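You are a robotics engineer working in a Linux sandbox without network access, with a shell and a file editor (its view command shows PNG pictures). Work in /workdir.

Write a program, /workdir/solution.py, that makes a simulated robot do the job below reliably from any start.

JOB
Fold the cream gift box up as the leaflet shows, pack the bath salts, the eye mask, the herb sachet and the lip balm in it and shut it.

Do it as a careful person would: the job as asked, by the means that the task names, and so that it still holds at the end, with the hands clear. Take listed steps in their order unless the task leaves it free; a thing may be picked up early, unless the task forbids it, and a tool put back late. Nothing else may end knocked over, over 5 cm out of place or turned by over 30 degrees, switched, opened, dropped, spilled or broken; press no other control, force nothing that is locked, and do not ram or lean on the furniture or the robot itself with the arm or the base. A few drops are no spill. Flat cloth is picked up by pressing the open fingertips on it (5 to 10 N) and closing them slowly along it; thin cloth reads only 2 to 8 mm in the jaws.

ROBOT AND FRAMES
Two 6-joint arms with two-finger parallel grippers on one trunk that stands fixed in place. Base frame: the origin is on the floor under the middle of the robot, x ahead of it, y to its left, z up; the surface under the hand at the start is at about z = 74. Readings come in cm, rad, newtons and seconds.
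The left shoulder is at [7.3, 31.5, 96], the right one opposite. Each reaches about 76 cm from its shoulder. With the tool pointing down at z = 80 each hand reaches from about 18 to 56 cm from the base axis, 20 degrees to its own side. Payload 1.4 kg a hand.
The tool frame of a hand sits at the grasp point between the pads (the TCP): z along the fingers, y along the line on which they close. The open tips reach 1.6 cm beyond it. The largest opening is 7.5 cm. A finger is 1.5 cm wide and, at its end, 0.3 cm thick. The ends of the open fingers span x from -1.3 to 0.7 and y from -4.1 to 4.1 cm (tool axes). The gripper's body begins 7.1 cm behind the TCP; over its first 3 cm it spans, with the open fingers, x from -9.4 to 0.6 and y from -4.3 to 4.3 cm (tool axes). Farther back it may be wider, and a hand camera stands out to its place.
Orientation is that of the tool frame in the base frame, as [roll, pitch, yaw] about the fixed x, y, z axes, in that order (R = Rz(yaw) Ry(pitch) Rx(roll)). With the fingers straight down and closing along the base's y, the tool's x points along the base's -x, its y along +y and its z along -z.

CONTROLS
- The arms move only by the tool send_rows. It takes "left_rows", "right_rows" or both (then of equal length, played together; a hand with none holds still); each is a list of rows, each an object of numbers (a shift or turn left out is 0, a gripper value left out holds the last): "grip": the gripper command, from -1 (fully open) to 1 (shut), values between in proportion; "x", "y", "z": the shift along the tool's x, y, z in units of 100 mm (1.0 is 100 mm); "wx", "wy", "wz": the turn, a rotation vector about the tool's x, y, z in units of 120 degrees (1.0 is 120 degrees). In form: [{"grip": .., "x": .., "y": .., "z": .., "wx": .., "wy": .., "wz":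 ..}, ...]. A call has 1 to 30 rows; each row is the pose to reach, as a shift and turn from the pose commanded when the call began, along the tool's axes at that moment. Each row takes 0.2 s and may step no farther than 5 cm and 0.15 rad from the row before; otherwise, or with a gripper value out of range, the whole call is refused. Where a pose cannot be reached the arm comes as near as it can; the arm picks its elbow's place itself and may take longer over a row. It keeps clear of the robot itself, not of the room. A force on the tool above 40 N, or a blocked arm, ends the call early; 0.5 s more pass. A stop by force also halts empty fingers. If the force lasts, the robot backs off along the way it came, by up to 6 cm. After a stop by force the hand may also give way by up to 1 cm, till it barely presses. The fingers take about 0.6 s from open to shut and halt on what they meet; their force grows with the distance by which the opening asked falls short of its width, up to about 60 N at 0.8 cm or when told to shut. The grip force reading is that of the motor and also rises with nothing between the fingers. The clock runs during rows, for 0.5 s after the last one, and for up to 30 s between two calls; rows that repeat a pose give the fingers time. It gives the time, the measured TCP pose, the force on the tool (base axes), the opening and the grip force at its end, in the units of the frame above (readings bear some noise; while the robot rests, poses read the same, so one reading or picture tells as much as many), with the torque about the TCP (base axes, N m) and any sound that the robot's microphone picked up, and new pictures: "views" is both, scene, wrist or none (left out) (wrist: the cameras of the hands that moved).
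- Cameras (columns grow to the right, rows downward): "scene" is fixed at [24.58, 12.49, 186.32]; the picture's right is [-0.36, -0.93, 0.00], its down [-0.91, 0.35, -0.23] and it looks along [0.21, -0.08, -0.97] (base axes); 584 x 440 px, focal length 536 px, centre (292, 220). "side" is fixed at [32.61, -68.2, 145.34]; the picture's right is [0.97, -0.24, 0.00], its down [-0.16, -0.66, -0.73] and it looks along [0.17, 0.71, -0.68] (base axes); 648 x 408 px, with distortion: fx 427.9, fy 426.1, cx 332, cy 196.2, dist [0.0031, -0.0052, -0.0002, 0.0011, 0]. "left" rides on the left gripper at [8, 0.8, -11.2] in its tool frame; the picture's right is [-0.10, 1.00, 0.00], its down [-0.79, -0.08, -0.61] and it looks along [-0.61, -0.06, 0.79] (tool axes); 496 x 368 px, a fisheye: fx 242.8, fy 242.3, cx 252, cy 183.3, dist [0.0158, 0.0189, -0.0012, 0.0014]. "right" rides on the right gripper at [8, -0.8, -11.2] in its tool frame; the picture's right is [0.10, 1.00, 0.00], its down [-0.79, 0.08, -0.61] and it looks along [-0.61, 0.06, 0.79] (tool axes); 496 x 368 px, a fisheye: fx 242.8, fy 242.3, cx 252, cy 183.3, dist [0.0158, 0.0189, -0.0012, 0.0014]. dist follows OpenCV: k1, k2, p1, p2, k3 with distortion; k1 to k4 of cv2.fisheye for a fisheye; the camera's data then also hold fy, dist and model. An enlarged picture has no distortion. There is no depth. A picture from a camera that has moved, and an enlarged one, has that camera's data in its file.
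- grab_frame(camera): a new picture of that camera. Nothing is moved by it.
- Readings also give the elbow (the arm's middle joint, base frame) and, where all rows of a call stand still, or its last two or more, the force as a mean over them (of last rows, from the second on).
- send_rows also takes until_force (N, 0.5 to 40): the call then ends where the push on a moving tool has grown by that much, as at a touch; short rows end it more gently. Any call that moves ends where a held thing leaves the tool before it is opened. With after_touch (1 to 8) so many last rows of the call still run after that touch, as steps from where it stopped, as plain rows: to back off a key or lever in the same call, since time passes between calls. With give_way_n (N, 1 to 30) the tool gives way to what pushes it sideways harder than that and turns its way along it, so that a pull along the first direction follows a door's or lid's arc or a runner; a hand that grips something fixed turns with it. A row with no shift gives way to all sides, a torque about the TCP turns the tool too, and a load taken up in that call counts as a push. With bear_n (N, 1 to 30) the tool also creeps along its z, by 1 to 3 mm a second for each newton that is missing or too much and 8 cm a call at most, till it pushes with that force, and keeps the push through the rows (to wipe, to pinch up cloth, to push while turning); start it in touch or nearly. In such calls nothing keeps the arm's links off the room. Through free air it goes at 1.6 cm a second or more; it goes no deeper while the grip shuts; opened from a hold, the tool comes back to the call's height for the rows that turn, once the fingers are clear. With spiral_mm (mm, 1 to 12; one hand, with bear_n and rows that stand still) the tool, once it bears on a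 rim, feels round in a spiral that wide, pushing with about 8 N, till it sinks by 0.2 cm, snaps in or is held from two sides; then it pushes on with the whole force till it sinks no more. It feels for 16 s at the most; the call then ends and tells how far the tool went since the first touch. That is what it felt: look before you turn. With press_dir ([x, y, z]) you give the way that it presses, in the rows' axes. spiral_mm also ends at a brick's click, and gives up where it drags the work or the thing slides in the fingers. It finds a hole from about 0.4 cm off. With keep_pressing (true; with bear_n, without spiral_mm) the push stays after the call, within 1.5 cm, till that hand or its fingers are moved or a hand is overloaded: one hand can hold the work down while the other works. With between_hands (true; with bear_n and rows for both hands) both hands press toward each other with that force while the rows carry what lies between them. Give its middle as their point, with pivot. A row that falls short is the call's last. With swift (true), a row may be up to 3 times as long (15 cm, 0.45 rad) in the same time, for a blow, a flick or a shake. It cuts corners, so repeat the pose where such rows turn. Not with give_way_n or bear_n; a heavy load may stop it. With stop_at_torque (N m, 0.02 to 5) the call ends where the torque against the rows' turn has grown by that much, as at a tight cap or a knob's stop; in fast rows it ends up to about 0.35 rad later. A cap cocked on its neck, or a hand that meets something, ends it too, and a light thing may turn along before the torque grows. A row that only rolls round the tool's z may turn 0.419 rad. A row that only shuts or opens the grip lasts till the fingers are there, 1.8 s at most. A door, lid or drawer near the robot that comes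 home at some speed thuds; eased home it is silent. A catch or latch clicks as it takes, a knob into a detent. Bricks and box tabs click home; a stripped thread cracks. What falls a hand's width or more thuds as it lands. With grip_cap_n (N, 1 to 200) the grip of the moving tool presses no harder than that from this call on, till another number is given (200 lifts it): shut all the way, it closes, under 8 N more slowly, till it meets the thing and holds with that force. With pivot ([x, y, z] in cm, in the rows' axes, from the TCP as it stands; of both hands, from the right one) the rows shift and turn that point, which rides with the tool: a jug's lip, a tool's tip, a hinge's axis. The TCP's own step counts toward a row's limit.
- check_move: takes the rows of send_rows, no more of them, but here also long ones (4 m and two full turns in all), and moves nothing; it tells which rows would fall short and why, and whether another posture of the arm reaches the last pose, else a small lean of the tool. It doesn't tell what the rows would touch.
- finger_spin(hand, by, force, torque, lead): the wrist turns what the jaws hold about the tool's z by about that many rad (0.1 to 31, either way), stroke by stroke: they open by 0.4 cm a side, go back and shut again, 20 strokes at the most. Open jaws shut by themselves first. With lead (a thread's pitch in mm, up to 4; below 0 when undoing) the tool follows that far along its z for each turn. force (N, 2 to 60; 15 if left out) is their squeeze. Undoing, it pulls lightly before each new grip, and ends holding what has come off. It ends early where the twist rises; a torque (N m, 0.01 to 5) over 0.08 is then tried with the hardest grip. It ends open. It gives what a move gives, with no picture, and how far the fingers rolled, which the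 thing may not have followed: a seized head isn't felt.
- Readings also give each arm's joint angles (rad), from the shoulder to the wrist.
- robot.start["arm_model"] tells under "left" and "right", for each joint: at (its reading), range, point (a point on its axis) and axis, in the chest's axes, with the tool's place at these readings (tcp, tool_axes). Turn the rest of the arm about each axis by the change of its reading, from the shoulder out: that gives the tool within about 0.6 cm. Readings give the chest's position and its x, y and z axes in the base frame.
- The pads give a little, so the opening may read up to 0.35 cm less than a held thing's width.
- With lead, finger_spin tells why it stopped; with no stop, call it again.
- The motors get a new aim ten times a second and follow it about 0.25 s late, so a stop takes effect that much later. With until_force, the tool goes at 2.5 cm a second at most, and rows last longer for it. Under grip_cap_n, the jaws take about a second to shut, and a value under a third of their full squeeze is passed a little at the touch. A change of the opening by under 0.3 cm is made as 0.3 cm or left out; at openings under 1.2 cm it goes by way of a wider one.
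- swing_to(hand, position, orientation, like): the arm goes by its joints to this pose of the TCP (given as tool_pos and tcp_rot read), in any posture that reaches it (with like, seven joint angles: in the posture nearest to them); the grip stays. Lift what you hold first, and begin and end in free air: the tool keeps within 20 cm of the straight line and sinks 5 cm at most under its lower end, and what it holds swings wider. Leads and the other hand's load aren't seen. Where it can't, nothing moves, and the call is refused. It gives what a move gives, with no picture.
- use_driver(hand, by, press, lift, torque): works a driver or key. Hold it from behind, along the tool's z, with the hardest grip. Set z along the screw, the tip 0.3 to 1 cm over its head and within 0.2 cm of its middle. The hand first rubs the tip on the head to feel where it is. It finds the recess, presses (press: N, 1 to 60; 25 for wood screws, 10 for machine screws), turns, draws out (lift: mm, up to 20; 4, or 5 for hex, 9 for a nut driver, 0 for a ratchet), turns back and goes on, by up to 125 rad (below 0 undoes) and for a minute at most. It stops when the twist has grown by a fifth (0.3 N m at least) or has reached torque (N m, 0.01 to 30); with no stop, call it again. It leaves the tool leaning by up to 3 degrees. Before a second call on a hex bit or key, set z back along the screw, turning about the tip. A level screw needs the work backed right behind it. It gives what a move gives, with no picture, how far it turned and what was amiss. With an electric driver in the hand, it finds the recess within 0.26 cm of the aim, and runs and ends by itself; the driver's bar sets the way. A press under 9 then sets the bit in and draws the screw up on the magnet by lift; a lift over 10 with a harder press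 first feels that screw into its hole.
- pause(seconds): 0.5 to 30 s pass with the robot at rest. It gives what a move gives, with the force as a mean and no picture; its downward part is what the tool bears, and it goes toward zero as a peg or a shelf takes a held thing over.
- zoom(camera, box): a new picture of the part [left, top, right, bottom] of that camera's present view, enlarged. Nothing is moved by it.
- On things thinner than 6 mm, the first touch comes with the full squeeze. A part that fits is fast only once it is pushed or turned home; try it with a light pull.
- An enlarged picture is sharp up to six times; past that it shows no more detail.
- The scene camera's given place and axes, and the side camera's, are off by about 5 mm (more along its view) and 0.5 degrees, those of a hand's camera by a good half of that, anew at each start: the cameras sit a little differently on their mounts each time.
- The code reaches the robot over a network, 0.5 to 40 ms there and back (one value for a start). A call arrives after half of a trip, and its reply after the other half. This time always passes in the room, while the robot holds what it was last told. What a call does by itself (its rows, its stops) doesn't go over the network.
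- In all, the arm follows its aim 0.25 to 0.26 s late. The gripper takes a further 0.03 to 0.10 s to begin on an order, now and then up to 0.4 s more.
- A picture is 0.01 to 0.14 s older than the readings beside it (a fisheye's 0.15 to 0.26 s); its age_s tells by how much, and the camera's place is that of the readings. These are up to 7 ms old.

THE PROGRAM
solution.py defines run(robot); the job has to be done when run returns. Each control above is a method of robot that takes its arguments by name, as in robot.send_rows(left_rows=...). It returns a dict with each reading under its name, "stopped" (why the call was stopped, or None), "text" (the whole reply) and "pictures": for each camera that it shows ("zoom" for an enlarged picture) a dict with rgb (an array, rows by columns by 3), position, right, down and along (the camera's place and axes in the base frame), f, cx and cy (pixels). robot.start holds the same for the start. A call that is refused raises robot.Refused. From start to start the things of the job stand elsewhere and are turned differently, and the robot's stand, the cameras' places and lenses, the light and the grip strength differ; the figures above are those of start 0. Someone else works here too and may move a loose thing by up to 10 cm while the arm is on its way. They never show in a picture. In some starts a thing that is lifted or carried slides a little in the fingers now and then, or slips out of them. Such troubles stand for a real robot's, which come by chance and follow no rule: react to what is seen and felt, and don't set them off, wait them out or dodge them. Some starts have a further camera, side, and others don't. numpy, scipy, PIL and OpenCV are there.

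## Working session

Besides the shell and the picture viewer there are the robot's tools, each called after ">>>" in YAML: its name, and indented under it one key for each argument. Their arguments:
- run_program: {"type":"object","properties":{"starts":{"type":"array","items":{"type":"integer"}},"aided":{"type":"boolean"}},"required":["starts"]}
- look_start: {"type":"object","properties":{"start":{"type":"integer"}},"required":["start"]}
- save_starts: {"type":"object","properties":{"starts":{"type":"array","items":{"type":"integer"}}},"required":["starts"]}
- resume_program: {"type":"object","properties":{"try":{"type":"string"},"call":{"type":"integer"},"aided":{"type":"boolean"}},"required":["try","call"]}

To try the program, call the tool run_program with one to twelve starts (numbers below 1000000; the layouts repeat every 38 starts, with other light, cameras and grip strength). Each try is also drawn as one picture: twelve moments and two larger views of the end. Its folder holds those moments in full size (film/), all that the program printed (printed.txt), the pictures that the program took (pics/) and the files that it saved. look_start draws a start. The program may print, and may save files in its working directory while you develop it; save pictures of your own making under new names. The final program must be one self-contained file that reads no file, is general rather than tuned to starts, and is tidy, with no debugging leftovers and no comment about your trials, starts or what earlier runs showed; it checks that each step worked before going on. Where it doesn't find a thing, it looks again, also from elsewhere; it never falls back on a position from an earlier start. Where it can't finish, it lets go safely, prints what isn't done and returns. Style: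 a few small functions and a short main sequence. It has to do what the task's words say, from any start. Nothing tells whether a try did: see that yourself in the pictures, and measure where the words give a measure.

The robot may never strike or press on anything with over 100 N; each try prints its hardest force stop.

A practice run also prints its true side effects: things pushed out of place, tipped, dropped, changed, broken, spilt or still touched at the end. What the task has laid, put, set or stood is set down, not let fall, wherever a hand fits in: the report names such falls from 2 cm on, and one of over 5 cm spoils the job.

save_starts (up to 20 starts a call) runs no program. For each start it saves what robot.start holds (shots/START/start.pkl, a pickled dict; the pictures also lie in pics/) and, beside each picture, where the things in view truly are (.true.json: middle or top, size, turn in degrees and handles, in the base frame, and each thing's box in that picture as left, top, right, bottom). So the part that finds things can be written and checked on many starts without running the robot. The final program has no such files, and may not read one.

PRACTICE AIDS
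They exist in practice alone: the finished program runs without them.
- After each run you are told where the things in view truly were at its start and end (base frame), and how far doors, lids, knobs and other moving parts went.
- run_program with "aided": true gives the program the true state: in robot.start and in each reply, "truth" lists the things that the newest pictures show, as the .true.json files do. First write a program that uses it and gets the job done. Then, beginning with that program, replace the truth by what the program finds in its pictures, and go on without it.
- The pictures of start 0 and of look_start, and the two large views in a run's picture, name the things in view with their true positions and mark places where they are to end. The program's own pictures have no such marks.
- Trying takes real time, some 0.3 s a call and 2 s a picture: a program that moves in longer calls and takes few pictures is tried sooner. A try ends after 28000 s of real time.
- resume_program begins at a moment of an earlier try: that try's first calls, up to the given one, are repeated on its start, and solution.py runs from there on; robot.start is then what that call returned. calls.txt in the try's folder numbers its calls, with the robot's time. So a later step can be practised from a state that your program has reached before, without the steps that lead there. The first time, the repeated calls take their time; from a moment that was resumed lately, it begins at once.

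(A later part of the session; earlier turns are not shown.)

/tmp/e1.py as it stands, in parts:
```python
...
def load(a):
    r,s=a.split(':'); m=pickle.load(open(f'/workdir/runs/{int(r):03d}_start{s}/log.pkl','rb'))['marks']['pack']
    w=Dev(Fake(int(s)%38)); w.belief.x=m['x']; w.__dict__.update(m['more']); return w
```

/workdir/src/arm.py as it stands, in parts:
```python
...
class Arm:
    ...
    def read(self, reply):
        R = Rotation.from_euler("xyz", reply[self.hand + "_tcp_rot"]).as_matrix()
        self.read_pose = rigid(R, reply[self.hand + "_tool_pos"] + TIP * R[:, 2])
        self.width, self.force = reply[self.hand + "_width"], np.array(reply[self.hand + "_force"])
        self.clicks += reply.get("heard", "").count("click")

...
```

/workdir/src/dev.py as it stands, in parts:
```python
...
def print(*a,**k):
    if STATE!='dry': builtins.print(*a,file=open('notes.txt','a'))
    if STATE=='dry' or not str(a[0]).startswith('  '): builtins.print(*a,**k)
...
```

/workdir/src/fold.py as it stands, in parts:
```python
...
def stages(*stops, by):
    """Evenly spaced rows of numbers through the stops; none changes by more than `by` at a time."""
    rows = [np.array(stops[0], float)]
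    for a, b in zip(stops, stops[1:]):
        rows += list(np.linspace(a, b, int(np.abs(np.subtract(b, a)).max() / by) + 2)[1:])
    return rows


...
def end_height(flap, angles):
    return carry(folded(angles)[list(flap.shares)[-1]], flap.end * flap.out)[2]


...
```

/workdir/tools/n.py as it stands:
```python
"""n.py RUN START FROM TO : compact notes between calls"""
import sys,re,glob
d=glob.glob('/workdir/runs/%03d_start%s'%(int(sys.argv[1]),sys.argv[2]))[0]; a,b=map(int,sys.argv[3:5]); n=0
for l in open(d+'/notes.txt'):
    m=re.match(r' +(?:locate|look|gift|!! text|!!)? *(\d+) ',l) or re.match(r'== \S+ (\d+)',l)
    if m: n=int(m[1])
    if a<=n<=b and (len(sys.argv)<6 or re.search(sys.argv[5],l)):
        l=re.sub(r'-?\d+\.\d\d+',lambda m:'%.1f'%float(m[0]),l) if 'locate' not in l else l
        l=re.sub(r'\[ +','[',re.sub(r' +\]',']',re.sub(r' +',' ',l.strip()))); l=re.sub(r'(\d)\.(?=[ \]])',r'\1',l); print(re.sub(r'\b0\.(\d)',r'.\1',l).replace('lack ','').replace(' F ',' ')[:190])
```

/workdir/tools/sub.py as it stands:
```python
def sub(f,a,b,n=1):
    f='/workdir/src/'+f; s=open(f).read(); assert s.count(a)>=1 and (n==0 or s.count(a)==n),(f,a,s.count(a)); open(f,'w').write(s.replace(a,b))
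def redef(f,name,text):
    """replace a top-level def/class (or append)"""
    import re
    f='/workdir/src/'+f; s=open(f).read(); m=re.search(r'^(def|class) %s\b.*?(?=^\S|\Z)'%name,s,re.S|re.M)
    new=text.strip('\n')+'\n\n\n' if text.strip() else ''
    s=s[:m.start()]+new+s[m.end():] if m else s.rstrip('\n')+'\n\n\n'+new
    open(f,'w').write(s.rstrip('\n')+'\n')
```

```bash
cd /workdir && python3 tools/n.py 103 391 324 352 | cut -c1-150 | head -20;  python3 tools/n.py 103 391 465 485 | cut -c1-150 | head -12; sed -n '/^ *17[6-9]\b/p;/^ *18[0-2]\b/p' runs/103_start391/calls.txt | cut -c1-200; python3 - <<'E'
import pickle
for r in pickle.load(open('runs/103_start391/log.pkl','rb'))['log'][176:184]:
    print(r['n'],*[r.get(k) for k in('right_tool_pos','right_tcp_rot','right_force','right_joint angles','right_elbow')])
E
```

```text
locate 324 [.99, .98] moved .0 right [.01 .01 -0] off -.1 -.0 -.2
locate 324 [.99, .98] moved .0 right [-.02 .01 0] off -.1 -.0 -.2
look 324 expected s+=82 f=17 | off -.1 -.0 -.2 f=17(16) s+=83(82)
plan .3 at [35.4 -11.2 186.8] left (0, -1, 0) pin [0 0] [.2 .1 1.0] [.7 -.8 0] 2.4s
locate 328 [.98, .96] moved .0 right [-.07 .16 .08] off -.1 .0 -.2
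locate 335 [.98, .98] moved .1 left [-.25 -.03 .22] off -.1 -.1 -.2
339 17>16 1>0 1>0 | s 82 82 e 89 82 w .0 [.5 -19.5 1.6] [-.5 .6 .3] [-.7 1.5 -.3]
340 25>20 2>0 2>0 | s 82 82 e 89 82 w .0 [.4 -17.7 3.7] [-.4 .4 -.3] [-0 -3.5 .4]
341 33>20 4>0 4>0 | s 82 82 e 89 82 w .0 [-.1 -16.1 5.0] [.1 -.3 -.3] [0 -3 .6]
342 40>20 5>0 5>0 | s 82 82 e 89 82 w .0 [.2 -15.2 6.1] [-.2 -.3 -.2] [0 -2.5 .7]
343 48>20 6>0 6>0 | s 82 82 e 89 82 w .0 [.2 -14.2 6.8] [-.2 -.1 .1] [0 -2 .9]
344 57>20 6>0 6>0 | s 82 82 e 89 82 w .0 [.5 -12.8 7.4] [-.5 .0 .4] [0 -1.5 1]
345 66>20 7>0 7>0 | s 82 82 e 89 82 w .0 [.4 -11.2 8.2] [-.4 -.1 .2] [0 -.9 1.4]
346 75>20 8>0 8>0 | s 82 82 e 89 82 w .0 [.5 -9.4 8.7] [-.5 -.2 .1] [-0 -.4 1.4]
347 84>20 8>0 8>0 | s 82 82 e 89 82 w .0 [.5 -8.1 8.8] [-.5 -.1 .1] [0 .1 1.4]
locate 352 [.98, .99] moved .0 left [.05 .01 -.14] off -.1 -.0 -.2
locate 352 [.98, .99] moved .0 left [0 -.01 -.03] off -.1 -.0 -.2
look 352 expected f=45 | off -.1 -.0 -.2 f=20(20)
plan 2.1 at [37 -12 190.0] right ('side+', 0, 15, -1, 42) pin [0 -9.9] [-.2 -.3 .9] [.6 .7 .4] 2.8s
locate 465 [.99, .98] moved .0 right [-0 0 -0] off -.1 -.0 -.1
locate 465 [.86, .98] moved .0 right [-.02 0 0] off -.1 -.0 -.1
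look 465 expected s+=81 f=17 | off -.1 -.0 -.1 f=15(16) s+=80(79)
plan .5 at [36.6 -11.7 190.9] left (0, -1, 12) pin [0 0] [.2 .1 1.0] [.6 -.8 0] .1s
locate 469 [.98, .97] moved .0 right [-.03 .13 .1] off -.1 -.0 -.0
locate 476 [.97, .98] moved .1 left [-.19 -.01 .19] off -.1 -.1 -.0
480 16>16 1>0 1>0 | s 79 82 e 89 82 w .0 [.4 -19.8 1.1] [-.4 .9 .5] [-.8 1.7 -.5]
481 24>21 2>0 2>0 | s 79 82 e 89 82 w .0 [.3 -17.6 3.6] [-.3 .3 -.4] [-0 -3.5 .3]
482 32>27 4>1 4>1 | s 79 82 e 89 82 w .0 [.3 -17.1 4.7] [-.3 .6 -.1] [0 -3 .5]
483 40>34 5>4 5>3 | s 79 82 e 89 82 w .0 [.3 -16.2 6.1] [-.3 .7 -.3] [0 -2.4 1.3]
484 48>40 6>7 6>6 | s 79 82 e 89 82 w .0 [.3 -15.1 7.3] [-.3 .9 -.4] [0 -1.6 2.2]
485 57>50 6>9 6>8 | s 79 82 e 89 82 w .0 [.2 -13.4 8.6] [-.2 .5 -.8] [-0 -.8 3.3]
176 287.2 s send_rows
177 288.2 s send_rows
178 294.5 s send_rows
179 294.6 s zoom
180 294.6 s grab_frame
181 296.4 s send_rows
182 297.8 s send_rows
176 [24.61, -43.01, 95.59] [3.141, 0.007, -2.494] [-0.9, 1.2, 1.6] [-0.442, -0.105, 0.0, 2.019, 1.223, 1.564, -1.089] [5.3, -29.71, 122.29]
177 [24.61, -43.01, 95.59] [3.141, 0.007, -2.494] [1.0, 0.5, 1.1] [-0.442, -0.105, 0.0, 2.019, 1.223, 1.564, -1.089] [5.3, -29.71, 122.29]
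178 [22.5, -17.83, 77.1] [2.981, -0.227, 1.73] [0.2, -1.9, 2.5] [0.25, 0.07, 0.0, 2.887, 0.0, 1.363, 1.698] [9.71, -29.01, 122.3]
179 None None None None None
180 None None None None None
181 [22.77, -17.71, 75.94] [2.981, -0.227, 1.728] [1.7, -1.5, 0.2] [0.253, 0.164, 0.0, 2.885, -0.093, 1.363, 1.705] [12.11, -28.38, 122.0]
182 [22.77, -17.71, 75.93] [2.981, -0.227, 1.728] [1.5, 0.1, 0.5] [0.253, 0.166, 0.0, 2.885, -0.093, 1.365, 1.705] [12.11, -28.38, 122.0]
183 [22.77, -17.73, 75.93] [2.981, -0.227, 1.726] [-0.4, -0.1, 0.9] [0.253, 0.166, 0.0, 2.885, -0.093, 1.363, 1.705] [12.11, -28.38, 122.0]
```

```bash
cd /workdir && ls src tools && wc -l src/*.py && export OMP_NUM_THREADS=1 OPENBLAS_NUM_THREADS=1 && python3 tools/mk.py m1.py && wc solution.py && cat src/m1.py && cat src/dev.py && cat tools/mk.py
```

```text
src:
arm.py
body.py
cam.py
dev.py
e40.py
e41.py
e42.py
e43.py
e44.py
e45.py
e50.py
e60.py
edges.py
est.py
fold.py
kin.py
m1.py
m2.py
model.py
pack.py
place.py
plan.py
see.py
watch.py

tools:
at.py
dr.py
dry.py
fake.py
g.py
j1.py
j2.py
kn.py
layouts.py
lib.py
log.py
meet.py
mk.py
mk.sh
mont.py
mv.py
n.py
r1.py
rect.py
rl.sh
ro.py
scan.py
sh.py
sh2.py
sub.py
sv.py
t1.py
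t10.py
t2.py
t3.py
t4.py
t5.py
t6.py
t7.py
t8.py
t9.py
tr.py
u1.py
u2.py
ul.py
ul2.py
v1.py
v2.py
views.py
why.py
   166 src/arm.py
    67 src/body.py
    36 src/cam.py
   107 src/dev.py
    13 src/e40.py
    18 src/e41.py
    20 src/e42.py
    17 src/e43.py
    25 src/e44.py
    23 src/e45.py
     9 src/e50.py
     4 src/e60.py
     1 src/edges.py
   247 src/est.py
   437 src/fold.py
   159 src/kin.py
     2 src/m1.py
     4 src/m2.py
    58 src/model.py
   365 src/pack.py
   125 src/place.py
   270 src/plan.py
   164 src/see.py
   175 src/watch.py
  2512 total
  2383  14799 118316 solution.py
TODO=[('survey',survey),('ready',get_ready),('sides',fold_sides),('ears',fold_ears),('up',fold_front),('front',roll_front),('back',fold_back),('lid',fold_lid),('check',check_front),('pack',pack),('shut',shut),('home',press_home)]
def run(robot): steps_run(robot,TODO)


import copy, pickle, base64, time, os
ONCE=False
np.set_printoptions(precision=2,suppress=True,linewidth=170)
SHORT={'right side':'side+','left side':'side-','right front ear':'front ear+','left front ear':'front ear-','right back ear':'back ear+','left back ear':'back ear-','front wall':'front','wall top':'top','inner wall':'inner','back wall':'back','lid':'lid','right lid wing':'wing+','left lid wing':'wing-','lid flap':'flap'}
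import builtins
def print(*a,**k):
    if STATE!='dry': builtins.print(*a,file=open('notes.txt','a'))
    if STATE=='dry' or not str(a[0]).startswith('  '): builtins.print(*a,**k)
class Spy:
    def __init__(s,robot): s.r=robot; s.start=robot.start; s.T={}; s.n=0; s.log=[]; s.Refused=robot.Refused; s.clock=0; s.note(robot.start)
    def note(s,r):
        s.now={t['name']:t for t in r.get('truth',[])}; s.T.update(s.now); s.clock=r.get('clock',s.clock); s.last=r
        if 'cream gift box lid' in s.now and 'cream gift box back wall' not in s.now and 'cream gift box back wall' in s.T:
            b=s.T['cream gift box']; p=turn(UP,-b['yaw'])@(np.array(s.now['cream gift box lid']['pivot'])-b['centre']); s.T['cream gift box back wall']=dict(s.T['cream gift box back wall'],now=np.degrees(np.arctan2(p[2]-.05,p[1]-7.91)))
        for k,v in r.items():
            if any(w in k for w in('sound','heard','micro','click','thud','out of reach')) or k=='stopped' and v: print('  !!',s.n,k,v)
        if re.search('click|thud|crack',r.get('text','')): print('  !! text',s.n,[l for l in r['text'].split('\n') if re.search('click|thud|crack',l)])
        s.log.append({'n':s.n,**{k:v for k,v in r.items() if k not in('pictures','text')}})
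    def __getattr__(s,name):
        def f(**kw):
            r=getattr(s.r,name)(**kw); s.n+=1; s.note(r); return r
        return f
    def angles(s,T=None): return {SHORT[n[15:]]:t['now'] for n,t in (T or s.now).items() if 'now' in t and n[15:] in SHORT}
def brief(d): return ' '.join(f"{k.replace(' ear','E').replace('front','f').replace('back','b').replace('side','s')}={v:.0f}" for k,v in d.items() if abs(v)>.5)
def true_edge(start):
    t=next(t for t in start['truth'] if t['name']=='cream gift box'); return EDGES[min(EDGES,key=lambda k:np.hypot(k[0]-t['centre'][0],k[1]-t['centre'][1]))]
class Dev(Work):
    verbose=True
    def __init__(s,robot):
        Work.__init__(s,Spy(robot)); s.views=[]; s.marks={}; s.t0=time.time()
        if STATE and STATE!='dry':
            d=min(pickle.loads(base64.b64decode(STATE)),key=lambda d:sum(np.abs(a.read_pose-v['read_pose']).sum() for a,v in zip(s.arms,d['arms']))); s.belief.x,s.belief.P,s.robot.n,s.robot.T=d['x'],d['P'],d['n'],d['T']
            for a,v in zip(s.arms,d['arms']): a.__dict__.update(v)
            s.__dict__.update(d['more']); s.holder=next((a for a in s.arms if a.hand==d['holder']),None)
    def state(s):
        more={k:copy.copy(v) for k,v in s.__dict__.items() if k in('edge','gifts','board','packed','things','tints','expected')}; more['scene']={k:v for k,v in s.scene.items() if k!='rgb'}
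        return dict(holder=s.holder and s.holder.hand,x=s.belief.x.copy(),P=s.belief.P.copy(),n=s.robot.n,T=dict(s.robot.T),arms=[{k:v for k,v in a.__dict__.items() if k not in('robot','belief','partner')} for a in s.arms],more=more)
    def errors(s,names=()):
        t=s.robot.T.get('cream gift box')
        if not t: return brief(s.belief.angles)
        A=s.robot.angles(s.robot.T); B=s.belief.angles; e=s.belief['box'][:2]-t['centre'][:2]
        return f"off {e[0]:.1f} {e[1]:.1f} {(np.degrees(s.belief['box'][3])-t['yaw']+180)%360-180:.1f} "+' '.join(f"{brief({k:1})[:-2]}={B[k]:.0f}({A[k]:.0f})" for k in A if k in names or abs(A[k]-B[k])>4)
    def mark(s,name):
        s.marks[name]=s.state(); s.save()
        print(f'== {name} {s.robot.n} t={s.robot.clock:.0f}'); print('  ==',f'real {time.time()-s.t0:.0f} cpu {time.process_time():.0f}',s.belief['box'][[0,1,3]]*[1,1,57.3],s.errors(),'|',brief(s.robot.angles(s.robot.T)))
    def save(s): pickle.dump(dict(log=s.robot.log,marks=s.marks,views=s.views,joints=JOINTS),open('log.pkl','wb'))
    def local(s,a): return carry(inverse(s.belief.box),a.pose[:3,3])
    def note(s,arm,step,force):
        if s.verbose:
            A=s.robot.angles(s.robot.T); print('    ',s.robot.n,' '.join(f"{v:.0f}>{A.get(k,np.nan):.0f}" for k,v in step.angles.items()),*([f"| s {A.get('side+',np.nan):.0f} {A.get('side-',np.nan):.0f} e {A.get('front ear+',np.nan):.0f} {A.get('front ear-',np.nan):.0f} w {arm.width}"] if 'inner' in step.angles else []),s.local(arm),'lack',s.belief.box[:3,:3].T@arm.lack,'F',force.round(1))
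    def true_gift(s,name): t=s.robot.T.get(name,dict(centre=[0,0,0],yaw=0)); return np.array([*t['centre'],np.radians(t['yaw'])])
def after(name,report):
    f=globals()[name]
    def g(*a,**k): r=f(*a,**k); report(r,*a); return r
    globals()[name]=g
W=None; SHARES=[]
after('seen',lambda v,w,pic,arm=None:w.views.append(dict(w.state(),hand=arm and arm.hand,pic={k:v for k,v in pic.items() if k!='rgb'},jpg=None if STATE=='dry' else cv2.imencode('.jpg',pic['rgb'],[cv2.IMWRITE_JPEG_QUALITY,93,cv2.IMWRITE_JPEG_SAMPLING_FACTOR,cv2.IMWRITE_JPEG_SAMPLING_FACTOR_444])[1])))
after('fit_box',lambda r,v:SHARES.append(round(float(r),2)))
_locate=locate
def locate(w,views):
    arm=views[-1].arm; was=arm and w.local(arm); SHARES.clear(); r=_locate(w,views); print('  locate',w.robot.n,SHARES,f'moved {r:.1f}',*([arm.hand,w.local(arm)-was] if arm else []),w.errors()); return r
_look=look
def look(w,arm=None,away=False): e=w.expected; _look(w,arm,away); print('  look',w.robot.n,'expected',brief(e),'|',w.errors(e))
after('find_gift',lambda r,v,name,g:W and print('  gift',W.robot.n,name,v.name,np.array(v.area),r if r is None else (r-W.true_gift(name)+[0,0,0,np.pi/2])%[1e9,1e9,1e9,np.pi]*[0,0,0,57.3]+[*(r-W.true_gift(name))[:3],-90]))
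after('find_in_hand',lambda r,v,name,held:W and print('  in hand',name,'seen',r[:3,3],r[:3,2],'planned',held[:3,3],held[:3,2],'true',(inverse(placed(W.true_gift(name)))@v.arm.pose)[:3,3],W.robot.T.get(name,{}).get('tilt')))
def true_box(w): t=w.robot.T.get('cream gift box',dict(centre=[0,0],yaw=0)); return placed([*t['centre'][:2],74,np.radians(t['yaw'])])
after('room_beside',lambda r,w,name:print('  room',name,f'{r:.1f}',carry(inverse(w.belief.box),w.gifts[name][:3]),'true',carry(inverse(true_box(w)),w.true_gift(name)[:3]),w.robot.T.get(name,{}).get('tilt')))


_share=share_out
def share_out(*a):
    t=time.time(); c,*p=_share(*a)
    if c<UNFIT: print(f'  plan {c:.1f} at',a[0].belief['box'][[0,1,3]]*[1,1,57.3],p[0].hand,p[1],'pin',*(['stay'] if p[2] is None else [p[2]] if isinstance(p[2],tuple) else [p[2][:2,3],(-p[2][:3,2]).round(2),p[2][:3,0].round(1)]),f'{time.time()-t:.1f}s')
    return c,*p
_slide=slide
def slide(work,place):
    r=_slide(work,place); print('  slid',r,place*[1,1,1,57.3],work.belief['box']*[1,1,1,57.3]); return r
def steps_run(robot,todo):
    global W
    W=w=Dev(robot); names=[n for n,_ in todo]
    try:
        for name,f in todo[names.index(FROM)+1 if FROM else 0:]:
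            (f(w) if ONCE else persist(w,f)); w.mark(name)
            if name==UNTIL: break
    except Trouble as e: print('TROUBLE',e); w.mark('trouble')
    finally: w.save()


def explain(work,hand,q,width,others=()):
    B=arm_balls(hand,q,width); g=gaps_to_panels(B,work.panels({})); k=np.unravel_index(g.argmin(),g.shape)
    return f"margin {np.minimum(q-JOINT_LOW,JOINT_HIGH-q)} panel {list(PANELS)[k[0]]} ball {k[1]} {g.min():.1f} table {(B[:,2]-B[:,3]-TABLE).min():.1f} things {gap_between(B,work.things):.1f} trunk {gaps_to_ledge(B[:-LINKS],1,TRUNK_FRONT,TRUNK_TOP).min():.1f} other {[round(gap_between(B[:-4],o),1) for o in others]}"
_travel=travel
def travel(work,arm,pose,*a):
    try: _travel(work,arm,pose,*a)
    except Trouble as e:
        if 'clear way' in str(e):
            for T in(arm.goal,pose): print('   ',T[:3,3],explain(work,arm.hand,joints_for(arm.hand,T),arm.width,[bulk(arm.partner)]))
        raise

_play=Arm.play; JOINTS=[]
def play(a,steps,**o):
    before=joints_for(a.hand,a.read_pose); _play(a,steps,**o)
    JOINTS.append((a.robot.n,a.hand,before,joints_for(a.hand,a.read_pose),joints_for(a.hand,a.aim),a.wanted,a.lead,a.push,a.force))
Arm.play=play
EDGES={(47.1, -4.6): 29.6, (46.4, -1.6): 24.6, (36.0, -15.1): 23.8, (48.0, -33.9): 28.6, (52.8, -7.5): 32.8, (42.6, -17.1): 23.8, (40.0, -19.8): 23.4, (51.0, -16.0): 29.2, (29.3, -6.5): 18.3, (49.5, -14.8): 26.4, (42.8, -19.5): 28.9, (33.0, -10.9): 18.2, (45.4, -19.2): 29.4, (43.2, -8.8): 29.6, (35.9, -18.1): 19.8, (41.4, -5.6): 28.6, (45.7, -14.6): 34.0, (38.4, -18.6): 24.2, (46.5, -20.7): 34.0, (48.1, -12.8): 27.8, (42.8, -7.9): 26.8, (43.5, -28.6): 27.2, (43.4, -2.5): 27.8, (53.4, -23.9): 33.8, (53.6, -25.0): 38.4, (38.9, -16.5): 19.0, (51.0, -20.1): 33.6, (35.2, -18.2): 19.6, (47.2, -3.9): 28.8, (35.6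, -18.7): 22.2, (47.5, -8.5): 24.8, (52.5, -17.9): 29.0, (41.0, -9.7): 24.4, (45.6, -23.3): 29.0, (43.6, -20.2): 23.6, (42.0, -22.7): 23.8, (46.5, -4.2): 33.4, (34.3, -6.1): 19.6}
"""mk.py main.py [until] [run from]"""
import sys,glob,pickle,base64,py_compile,os
mods=os.environ.get('MODS','kin model cam est see arm body plan watch fold place pack').split()
a=sys.argv[1:]+[None]*4
src=''.join(open(f'/workdir/src/{m}.py').read() for m in mods)+open('/workdir/src/dev.py').read()+'\n'+open('/workdir/src/'+a[0]).read()
state=None
if a[2]:
    M=[]
    for one in a[2].split(','):
        r=one.split(':'); d=sorted(glob.glob('/workdir/runs/%03d_'%int(r[0])+('start'+r[1] if r[1:] else '*')))[0]; M.append(pickle.load(open(d+'/log.pkl','rb'))['marks'][a[3]])
        print(os.path.basename(d),'call',M[-1]['n'])
    state=base64.b64encode(pickle.dumps(M))
open('/workdir/solution.py','w').write(src+f'\nUNTIL={a[1]!r}\nFROM={a[3]!r}\nSTATE={state!r}\n'); py_compile.compile('/workdir/solution.py',doraise=True)
```

```bash
cd /workdir && cat src/fold.py
```

```text
# ---------------------------------------------------------------- folding by pushing

Flap = namedtuple("Flap", "shares out end spots force")
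FLAPS = {   # how a bend is shared among its creases, the way out, its free end, places along that, the push against it (N)
    "side+": Flap({"side+": 1.0}, np.array([1, 0, 0]), 13.5, (-3, 0, 3), 11.0),
    "side-": Flap({"side-": 1.0}, np.array([-1, 0, 0]), 13.5, (-3, 0, 3), 11.0),
    "front": Flap({"front": 0.62, "top": 0.2, "inner": 0.18}, np.array([0, -1, 0]), 18.08, (0,), 5.0),
}
# Where the box is best placed for each part of the work: x, y and its turn.
FOR_WALLS, FOR_WINGS, FOR_LID = (37, -12, 175), (42, -9, 140), (38, -10, 165)
FOR_PACKING, FOR_SHUTTING = (35, -4, 160), (38, -10, 180)
OVERHANG_FROM = 27  # with the table's edge so far off, the near side can stick out over it
TAPER = 14.0        # degrees between a finger's back and the tool's axis
OVERBEND = 140      # a little past the most that a crease bends; only so it stays near a right angle
HEEL = np.array([-10.4, 0, -7.9])      # the corner of the gripper's body, from the fingertips
ATTEMPTS = 9
SIDES = ("side+", "side-")
WALL_SPOTS = (0, -1, 3)     # where a side wall is held; nearer the front, a finger would unlatch the inner wall
LATCHED = {"front": 90, "top": 77, "inner": 102, "front ear+": 90, "front ear-": 90, "side+": 88.5, "side-": 88.5}
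UNLATCHED = {"front": 52, "top": 40, "inner": 72}
CREEP = 4.0         # seconds for which a bend is held


def stages(*stops, by):
    """Evenly spaced rows of numbers through the stops; none changes by more than `by` at a time."""
    rows = [np.array(stops[0], float)]
    for a, b in zip(stops, stops[1:]):
        rows += list(np.linspace(a, b, int(np.abs(np.subtract(b, a)).max() / by) + 2)[1:])
    return rows


def crease_moment(angle, rest):
    """N cm that a crease takes at an angle, coming from the one at which it rests."""
    return 0.55 * np.clip(angle - rest, 0, 0.36 * angle + 6.4)


def flap_step(flap, option, now, angles, roll, depth, squeeze=0.0):
    """Shut fingers, rolled inward, with their back on a flap's free end and their tips `depth` past it."""
    spot, camera, pitch = option
    along, last = cross(flap.out, UP), list(flap.shares)[-1]
    panel = folded(angles)[last]
    axes = panel[:3, :3] @ np.column_stack([along, flap.out, UP])
    R = turn(along, roll) @ turn(flap.out, pitch) @ frame(-UP, camera * along)
    down = turn(along, roll + TAPER) @ -UP
    past = down if down @ axes[:, 2] < 0 else -axes[:, 1]
    tip = carry(panel, flap.end * flap.out + spot * along) + depth * past + 0.2 * turn(along, roll) @ flap.out
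    return Step(rigid(R, tip), 0.0, angles, axes, crease_moment(angles[last], now[last]) / 4.0, squeeze)


def bend(flap, angles):
    return sum(angles[name] for name in flap.shares)


def bent(flap, now, total):
    """A flap's angles when it is bent on from the present ones to that total."""
    return {name: now[name] + share * (total - bend(flap, now)) for name, share in flap.shares.items()}


def end_height(flap, angles):
    return carry(folded(angles)[list(flap.shares)[-1]], flap.end * flap.out)[2]


def prise_steps(flap, option, now):
    """A flap that lies flat rises by friction on its edge, so long as the finger's back overhangs it."""
    rows = stages((0, 0), (22, 15), (35, 18), by=3.3)
    return [flap_step(flap, option, now, bent(flap, now, a), roll, 0, flap.force) for a, roll in rows]


def side_steps(flap, option, now, depth):
    start = bend(flap, now)
    squeeze = np.interp(start, (15, 35), (8.0, 2.0))
    rows = stages((start, -10, depth, squeeze), (max(45, start + 5), -10, depth, 0.75 * squeeze), by=7)[:-1]
    rows += stages(rows.pop(), (max(75, start + 8), 0, 1.3, 2.0), (90, 0, 1.6, 0.0), (OVERBEND, 0, 1.4, 0.0), by=12)
    steps = [flap_step(flap, option, now, bent(flap, now, a), *more) for a, *more in rows]
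    return steps + [steps[-1]._replace(load=steps[-1].load + 2)]


def front_steps(flap, option, now, depth):
    rows = stages((now["front"], 1, -12, depth, 4.0), (max(48, now["front"] + 5), 6, -12, depth, 2.0), (84, 8, -15, 1.3, 0.0), by=10)
    return [flap_step(flap, option, now, dict(front=front, top=top, inner=top), *more) for front, top, *more in rows]


def roll_steps(flap, option, now, depth):
    """One of the open fingers leads the inner wall high over the ears and tucks it in; the other stands the front wall up and backs it."""
    start, steps = min(bend(flap, now), 150), []
    stops = ((start, now["front"], 2, 2.0, np.interp(start, (105, 150), (-15, -58)), 4.8),
             (150, min(72, now["front"] + max(134 - start, 0)), 3, 1.8, -58, 4.8), (153, 74, 3, 1.8, -57, 3.9),
             (162, 85, 3, 1.8, -47, 3.9), (174, 86, 4, 1.6, -35, 3.9), (197, 85, 8, 1.6, -15, 3.9), (236, 85, 30, 1.6, 0, 3.9))
    for a, front, top, depth, roll, width in stages(*stops, by=12):
        step = flap_step(flap, option, now, dict(front=front, top=top, inner=a - front - top), roll, depth)
        step = step._replace(pose=shifted(step.pose, turn(cross(flap.out, UP), roll) @ flap.out * width / 2), width=width)
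        if a > 178:
            steps.append(step._replace(axes=-np.eye(3), load=np.interp(a, (160, 200, 230), (2, 6, 8))))
        else:
            steps.append(step._replace(axes=turn([-1, 0, 0], front) @ np.diag([-1, -1, 1]), load=min((front - now["front"]) / 18, 3.0),
                                       squeeze=np.interp(a, (160, 175), (0.3, 1.8))))
    R, x = steps[-1].pose[:3, :3], steps[-1].pose[0, 3]
    return steps + [Step(rigid(R, [x, -7.45, z - (R @ HEEL)[2]]), 1.05, LATCHED) for z in (5.15, 10.0)]


def flap_options(flap):
    return [((pitch / 25) ** 2 + abs(spot) / 40, (spot, camera, pitch))
            for spot, camera, pitch in product(flap.spots, (1, -1), (0, -12, 12, -24, 24, -33, 33))]


def engage(work, arm, step):
    """Brings the fingertips to a flap's end, by way of the table if they belong on it. Returns how far off they read."""
    out = work.turned(unit(cross(UP, step.axes[:, 0])))
    travel(work, arm, shifted(work.belief.box @ step.pose, 1.2 * out + 1.2 * UP), step.width)
    aim(work, arm)
    start, down = work.belief.box @ step.pose, np.zeros(3)
    if step.pose[2, 3] > 0.3 or work.on_table(step.pose[:3, 3]) < 0:
        arm.move(shifted(start, 1.0 * out), pace=0.5)
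        arm.settle(0.2)
    else:
        down = -4 * UP
        arm.move(shifted(start, 0.9 * out - 0.2 * UP), pace=0.3, push=down / 2)
        start[2, 3] = arm.pose[2, 3]
    if step.squeeze > 5:
        arm.move(start, pace=0.25, push=-5 * out + down)
        arm.follow([arm.wanted] * 4, push=-step.squeeze * out + down)
    work.note(arm, step, arm.pose[:3, 3] - (work.belief.box @ step.pose)[:3, 3])
    return np.clip(arm.pose[:3, 3] - (work.belief.box @ step.pose)[:3, 3], -0.7, 0.7) * (step.squeeze > 5)


def prise(work, arm, steps):
    """Tells whether the flap came up; the gap that it then leaves is too small to be seen."""
    lifted = sweep(work, arm, steps[1:], engage(work, arm, steps[0]))
    if lifted:
        work.robot.pause(seconds=CREEP)
    arm.shift(2.0 * work.turned(unit(cross(UP, steps[0].axes[:, 0]))), pace=0.5)
    return lifted


def push_over(work, arm, steps, back):
    """Pushes a flap along the steps, holds it there, and goes back with it till it has sprung back."""
    offset = engage(work, arm, steps[0])
    if sweep(work, arm, steps[1:], offset):
        work.robot.pause(seconds=CREEP)
        arm.move(*[shifted(work.belief.box @ step.pose, offset) for step in back], pace=1.2)
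    arm.move(at_height(arm.goal, max(TABLE + 6.5, arm.goal[2, 3] + 2.5)), pace=1.5)


def raise_side(work, arm, steps):
    work.expected = dict.fromkeys(steps[0].angles, 81)
    back = [step for step in steps[::-1] if sum(step.angles.values()) > 60]
    push_over(work, arm, steps, back + [back[-1]._replace(pose=shifted(back[-1].pose, -back[-1].axes[:, 2]))])


def raise_front(work, arm, steps):
    work.expected = {"front": 45}
    push_over(work, arm, steps, [steps[-1]._replace(pose=shifted(steps[-1].pose, [0, -5, 0]))])


def latch(work, arm, pose):
    """The gripper's body presses on the wall's top while the jaws knead the inner wall. Tells whether both tabs clicked."""
    heel, clicks = wrench(-UP, work.turned(0.8 * pose[:3, :3] @ HEEL)), arm.clicks + 2
    arm.move(work.belief.box @ pose, pace=0.12, push=10 * heel, width=(arm.width, 1.05), hold=2)
    work.expected = dict(UNLATCHED)
    for force, width in product((20, 20, 22, 23, 24, 25, 26, 27, 28, 29), (0.6, 1.6)):
        if arm.clicks < clicks and np.linalg.norm(arm.lack) < 2:
            aside = work.turned([0, 1, 0])
            arm.shift(-(arm.lack @ aside) * aside * (width > 1 and force < 23), push=force * heel, width=width, hold=4)
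            work.note(arm, Step(pose, 0, LATCHED), arm.force)
    return arm.clicks >= clicks


def roll_over(work, arm, steps):
    work.expected = {"front": 48, "top": 0.7 * work.belief.angles["top"], "inner": 70}
    latched = sweep(work, arm, steps[1:-2], engage(work, arm, steps[0]), stuck=1.9) and latch(work, arm, steps[-2].pose)
    arm.follow([arm.wanted] * 4, width=max(3.0, arm.width))
    arm.move(work.belief.box @ steps[-1].pose, width=(arm.width, 6.8))
    if not latched:
        return inspect(work)
    work.expected = {}
    for name, angle in LATCHED.items():
        work.belief.assume(name, angle, 0.2)


def fold_flap(work, name, make_steps, perform, least, start=None, may_prise=False, ways=None, also=()):
    """Folds a flap up from the table, with the other hand pressing the floor down, till it stays bent by the least angle.
    start() opens a gap under it."""
    flap, failed = FLAPS[name], []
    spots = [(cross([*spot, 0], flap.out)[2] ** 2 / 8 + (spot @ flap.out[:2] - 2) ** 2 / 60, spot) for spot in FLOOR]

    def gap(option):
        """The room under the flap's end; a fingertip can't stand on the table close to its edge."""
        height, behind = end_height(flap, work.belief.angles), work.on_table(flap.end * flap.out + option[0] * cross(flap.out, UP))
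        return 1.3 if behind < -2.0 else min(height, 1.3) if behind > 2.0 or height > 0.8 else -1.0

    @lru_cache(None)
    def keys(option, room):
        now = work.belief.angles
        steps = make_steps(flap, option, now if room > 0.3 else bent(flap, now, 10), max(room, 0.8))
        first = steps[0] if room > 0.3 else prise_steps(flap, option, now)[0]
        lifted = [] if room > 0.3 else prise_steps(flap, option, now)[-1:]
        return steps[-1:] + steps[-3::-3] + [first, first._replace(pose=shifted(first.pose, 1.2 * (flap.out + UP)))] + lifted

    def plan():
        options = [(cost + failed.count(option), option) for cost, option in ways or flap_options(flap) if gap(option) > (-1 if may_prise else 0.3)]
        return share_out(work, options, lambda option: keys(option, gap(option)), (*flap.shares, *also), partial(choose_pin, spots))

    for attempt in range(ATTEMPTS):
        if bend(flap, work.belief.angles) > least - attempt:
            return
        if start:
            start()
        keys.cache_clear()
        arm, option, pin = with_room(work, FOR_WALLS, plan)
        pin_down(work, arm.partner, pin)
        brace(work, 0.5 * flap.force * flap.out)
        if gap(option) > 0.3:
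            perform(work, arm, make_steps(flap, option, work.belief.angles, gap(option)))
            look(work, arm)
        elif prise(work, arm, prise_steps(flap, option, work.belief.angles)):
            work.belief.assume(name, 9.0, 0.2)
            continue
        failed.append(option)
        if work.belief.angles[name] < 22:
            work.belief.assume(name, 0.0, 0.2)
    raise Trouble(f"the {name} doesn't stay up")


# ---------------------------------------------------------------- folding by gripping and turning

def grip_step(name, angles, middle, approach, camera, width=0.0):
    """Jaws on a panel's two faces: they come along `approach` and are centred on a point of the blank."""
    R = frame(approach, camera * cross(UP, approach))
    return Step(folded(angles)[name] @ rigid(R, np.array([*middle, CARD / 2]) + R @ [0.9, 0, 1.3]), width, angles)


def wall_hold(name, angle, spot, slant, camera):
    s = PANELS[name][2][0]
    return grip_step(name, {name: angle}, (s * 11.8, spot), turn(UP, slant) @ [-s, 0, 0], camera)


def drawn_back(step):
    return step._replace(pose=step.pose @ rigid(np.eye(3), -3.8 * UP), width=max(step.width, 2.5))


def twist_steps(name, now, middle, approach, camera, early, *stops, lifts=(0, 0, 0)):
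    """Open jaws come over a panel, turned `early` degrees ahead of it, shut, take it through the stops and leave it.
    lifts: the upward force (N) at each stop."""
    start = {key: now[key] for key in stops[-1]}
    over = grip_step(name, start, middle, approach, camera, 3.0 + early / 10)
    ahead = grip_step(name, {**start, name: start[name] + early}, middle, approach, camera)
    pad = rigid(np.eye(3), [-0.9, 0, -1.3])
    over = over._replace(pose=rigid(ahead.pose[:3, :3], (over.pose @ pad)[:3, 3]) @ inverse(pad))
    rows = stages(*[[lift, *(stop[key] for key in start)] for lift, stop in zip((0, *lifts), (ahead.angles, *stops))], by=7)
    steps = [grip_step(name, dict(zip(start, row)), middle, approach, camera)._replace(load=lift) for lift, *row in rows]
    return [drawn_back(over), over, *steps, drawn_back(steps[-1])]


def rest_after(angle):
    return 0.64 * (angle - 12)


def peaks(steps, names):
    """The steps at which these creases are bent most."""
    return sorted({int(np.argmax([step.angles[name] for step in steps])) for name in names})


def twist(work, arm, names, steps):
    """Plays such steps, and waits where a crease is bent most."""
    travel(work, arm, work.belief.box @ steps[0].pose, steps[0].width)
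    aim(work, arm)
    work.expected = steps[0].angles
    poses, reached = [work.belief.box @ step.pose for step in steps], 2
    arm.move(poses[0])
    arm.settle(0.2)
    arm.move(poses[1], pace=1.2)
    arm.move(poses[2], pace=0.5, width=(steps[1].width, 0), hold=3)
    work.note(arm, steps[2], np.zeros(3))
    for peak in peaks(steps, names):
        arm.move(*poses[reached + 1:peak + 1], pace=2.0, push=steps[peak].load * UP)
        work.robot.pause(seconds=CREEP)
        work.note(arm, steps[peak], np.zeros(3))
        reached = peak
    work.expected = {**steps[-1].angles, **{name: 0.9 * rest_after(max(step.angles[name] for step in steps)) for name in names}}
    if steps[0].base == "floor":
        arm.move(*poses[reached + 1:-1], pace=2.0)
    else:
        arm.move(*poses[reached + 1:-2], pace=2.0)
        let_go(work, [work.turned(turn(UP, by) @ [*PANELS[steps[0].base][2], 0.2]) * 2.5 for by in (-80, 0, 80)])
        arm.move(poses[-2], pace=1.0)
    arm.grip(steps[-1].width, hold=1)
    arm.move(poses[-1], pace=1.5)


def fold_by_twist(work, names, options, make_steps, touching, spots, liked, least, sagging=()):
    """Bends creases till the first stays at the least angle. spots: where the other hand may press the card down."""
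    @lru_cache(None)
    def keys(option):
        steps = make_steps(work.belief.angles, *option)
        return [steps[k] for k in (*peaks(steps, names), 0, 1, -1, *range(4, max(peaks(steps, names)) - 1, 3))]

    for attempt in range(5):
        if work.belief.angles[names[0]] > least - 2 * attempt:
            return
        keys.cache_clear()
        arm, option, pin = with_room(work, liked, lambda: share_out(work, options, keys, touching, spots and partial(choose_pin, spots)))
        pin_down(work, arm.partner, pin) if spots else stand_back(work, arm.partner)
        twist(work, arm, names, make_steps(work.belief.angles, *option))
        work.expected.update(sagging)
        look(work, arm, away=True)
    raise Trouble(f"the {names[0]} doesn't stay folded")


def fold_ear(work, name):
    side, (s, e) = PANELS[name][0], np.sign(PANELS[name][3][0])

    def make_steps(now, camera, early, slant, end):
        return twist_steps(name, now, (s * 12.0, e * 11.1), turn(UP, slant) @ [-s, 0, 0], camera, early,
                           {side: 87, name: now[name] + early + 10}, {side: 87, name: end}, {side: 84, name: rest_after(end) + 4})

    options = [((early / 35) ** 2 + (slant / 20) ** 2 + (155 - end) / 10, (camera, early, slant, end)) for camera, early, slant, end
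               in product((1, -1), (0, 15, 30, 42), (0, -10, 10, -20, 20), (155, 145, 115))
               if rest_after(end) > work.belief.angles[name] + 5]
    spots = [(0.0, spot) for spot in [*product((-4, 0, 4), (-4, 4)), (0, 0), *product((-4, 0, 4), (-15.5, 17, 23))]]
    fold_by_twist(work, [name], options, make_steps, (name, side), spots, FOR_WALLS, 79)


def crease_front(work):
    """Turns the inner wall over while the front wall leans out; a mere push would bend the front wall too far."""
    def make_steps(now, camera, spot, slant, front, end):
        return twist_steps("inner", now, (spot, -16.7), turn(UP, slant) @ [0, 1, 0], camera, 10,
                           {"front": front, "top": 10, "inner": end}, {"front": 42, "top": 2, "inner": rest_after(end)}, lifts=(-5, 0))

    options = [((slant / 30) ** 2 + abs(spot) / 20 + (118 - end) / 12 + (35 - front) / 30, (camera, spot, slant, front, end))
               for camera, spot, slant, front, end in product((1, -1), (0, -2, 2), (0, -15, 15, -30, 30), (35, 22, 12), (118, 110, 100))]
    fold_by_twist(work, ["inner"], options, make_steps, ("inner", "top"), None, FOR_WALLS, 50)


def raise_back(work):
    """Lifts the lid by its far end, which starts its crease, and then pulls the back wall upright."""
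    def make_steps(now, camera, early, spot, slant):
        return twist_steps("flap", now, (spot, 30.6), turn(UP, slant) @ [0, -1, 0], camera, early, {"back": 22, "lid": 66, "flap": 12},
                           {"back": 88, "lid": 10, "flap": 0}, {"back": 42, "lid": 24, "flap": 10}, lifts=(0, 8, 0))

    options = [(((early - 30) / 25) ** 2 + (slant / 30) ** 2 + abs(spot) / 20, (camera, early, spot, slant))
               for camera, early, spot, slant in product((1, -1), (0, 20, 30, 42), (0, -3, 3), (0, -15, 15, -30, 30))]
    spots = [((5 - spot[1]) / 8, spot) for spot in FLOOR]
    fold_by_twist(work, ["back", "lid"], options, make_steps, ("flap", "lid"), spots, FOR_LID, 30)


def fold_wing(work, name):
    """A wing passes inside the side wall only if it stands square. The tuck flap gives way to the hand."""
    s = np.sign(PANELS[name][2][0])

    def make_steps(now, early, slant):
        held = {"back": now["back"], "lid": now["lid"]}
        return twist_steps(name, now, (s * 11.8, 25.1), turn(UP, -s * slant) @ [0, -1, 0], -s, early,
                           {**held, "flap": -30, name: 155}, {**held, "flap": 0, name: 92})

    options = [((early / 35) ** 2 + ((slant - 26) / 15) ** 2, (early, slant)) for early, slant in product((0, 15, 30, 42), (20, 27, 38))]
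    fold_by_twist(work, [name], options, make_steps, (name, "lid", "flap"), ON_FLOOR, FOR_WINGS, 83)


def fold_tuck(work):
    """The flap is left with some spring; that is what holds the lid shut."""
    def make_steps(now, camera, early, spot, slant, back):
        return twist_steps("flap", now, (spot, 30.6), turn(UP, slant) @ [0, -1, 0], camera, early,
                           {"back": back, "lid": back - 18, "flap": 115}, {"back": back + 14, "lid": back, "flap": rest_after(115)})

    options = [((early / 35) ** 2 + (slant / 30) ** 2 + abs(spot) / 20 + (25 - back) / 5, (camera, early, spot, slant, back))
               for camera, early, spot, slant, back in product((1, -1), (0, 25), (0, -3, 3), (0, -15, 15, -30, 30), (25, 20, 15))]
    fold_by_twist(work, ["flap"], options, make_steps, ("flap", "lid"), ON_FLOOR, FOR_LID, 48, {"back": 18, "lid": 27})


def tip_floor(work, name, walls):
    """Starts a wall's crease: one hand presses that wall down, the other lifts the floor by a side that is up."""
    at, out = (np.array([*v, 0.0]) for v in PANELS[name][1:3])

    def make_steps(now, wall, spot, slant, camera, end):
        hold = wall_hold(wall, now[wall], spot, slant, camera)
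        steps = [hold._replace(pose=inverse(folded({name: a})[name]) @ hold.pose, angles={wall: now[wall], name: a}, base=name)
                 for a, in stages((0,), (end,), (rest_after(end),), by=5)]
        return [drawn_back(steps[0]._replace(width=3.5)), steps[0]._replace(width=3.5), *steps, steps[0], drawn_back(steps[0])]

    options = [(abs(spot) / 10 + (slant / 30) ** 2 + (42 - end) / 10, (wall, spot, slant, camera, end))
               for wall, spot, slant, camera, end in product(walls, WALL_SPOTS, (0, -15, 15, -30, 30), (1, -1), (42, 33))]
    spots = [(abs(along) / 10, (at + 2 * out + along * cross(UP, out))[:2]) for along in (-5, -2.5, 0, 2.5, 5)]
    fold_by_twist(work, [name], options, make_steps, (name, *walls), spots, FOR_WALLS, 9)


# ---------------------------------------------------------------- the leaflet's steps

def fold_sides(work):
    far, near = SIDES if work.turned([1, 0, 0])[0] > 0 else SIDES[::-1]
    fold_flap(work, far, side_steps, raise_side, 74, may_prise=True)
    if work.edge > OVERHANG_FROM:
        with suppress(NoRoom):
            return fold_flap(work, near, side_steps, raise_side, 74)
    fold_flap(work, near, side_steps, raise_side, 74, partial(tip_floor, work, near, [far]))


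def fold_ears(work):
    for name in ("back ear+", "back ear-", "front ear-", "front ear+"):
        fold_ear(work, name)


def fold_front(work):
    fold_flap(work, "front", front_steps, raise_front, 38, partial(tip_floor, work, "front", SIDES))


def roll_front(work):
    """The back wall's crease is started before the tabs go in, as tipping the floor could shake them loose."""
    ways = [(cost + 0.5 * (camera > 0), (spot * camera, camera, -pitch * camera)) for (cost, pitch), spot, camera in product(((0, 25), (1, 20)), (5, 4, 6.3), (1, -1))]
    crease_front(work)
    with suppress(NoRoom):
        tip_floor(work, "back", SIDES)
    fold_flap(work, "front", roll_steps, roll_over, 262, ways=ways, also=("front ear+", "front ear-"))


def fold_back(work):
    if work.belief.angles["back"] < 6:
        tip_floor(work, "back", SIDES)
    raise_back(work)


def fold_lid(work):
    fold_wing(work, "wing+")
    fold_wing(work, "wing-")
    fold_tuck(work)


def check_front(work):
    """Rolls the front wall over again if its tabs have come out."""
    if bend(FLAPS["front"], work.belief.angles) < 245:
        work.expected = {"front": 70}
        inspect(work)
    if work.belief.angles["front"] < 75:
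        work.expected = dict(UNLATCHED)
        inspect(work)
        roll_front(work)
```

```bash
cd /workdir && export OMP_NUM_THREADS=1 OPENBLAS_NUM_THREADS=1 && cp -r src old/src_c18a && python3 - <<'E'
exec(open('/workdir/tools/sub.py').read())
sub('fold.py','''    rows = stages((now["front"], 1, -12, depth, 4.0), (max(48, now["front"] + 5), 6, -12, depth, 2.0), (84, 8, -15, 1.3, 0.0), by=10)
''','''    first = np.clip(end_height(flap, now) - 1.0, depth, 2.4)
    rows = stages((now["front"], 1, -12, first, 4.0), (max(48, now["front"] + 5), 6, -12, (first + depth) / 2, 2.0), (84, 8, -15, 1.3, 0.0), by=10)
''')
E
python3 tools/mk.py m1.py && python3 tools/t6.py 34 2>&1 | tail -5
```

```text
START 34 [ 43. -20. 175.] edge 24 /sides /sides /front /lid END 515 1037 29
```

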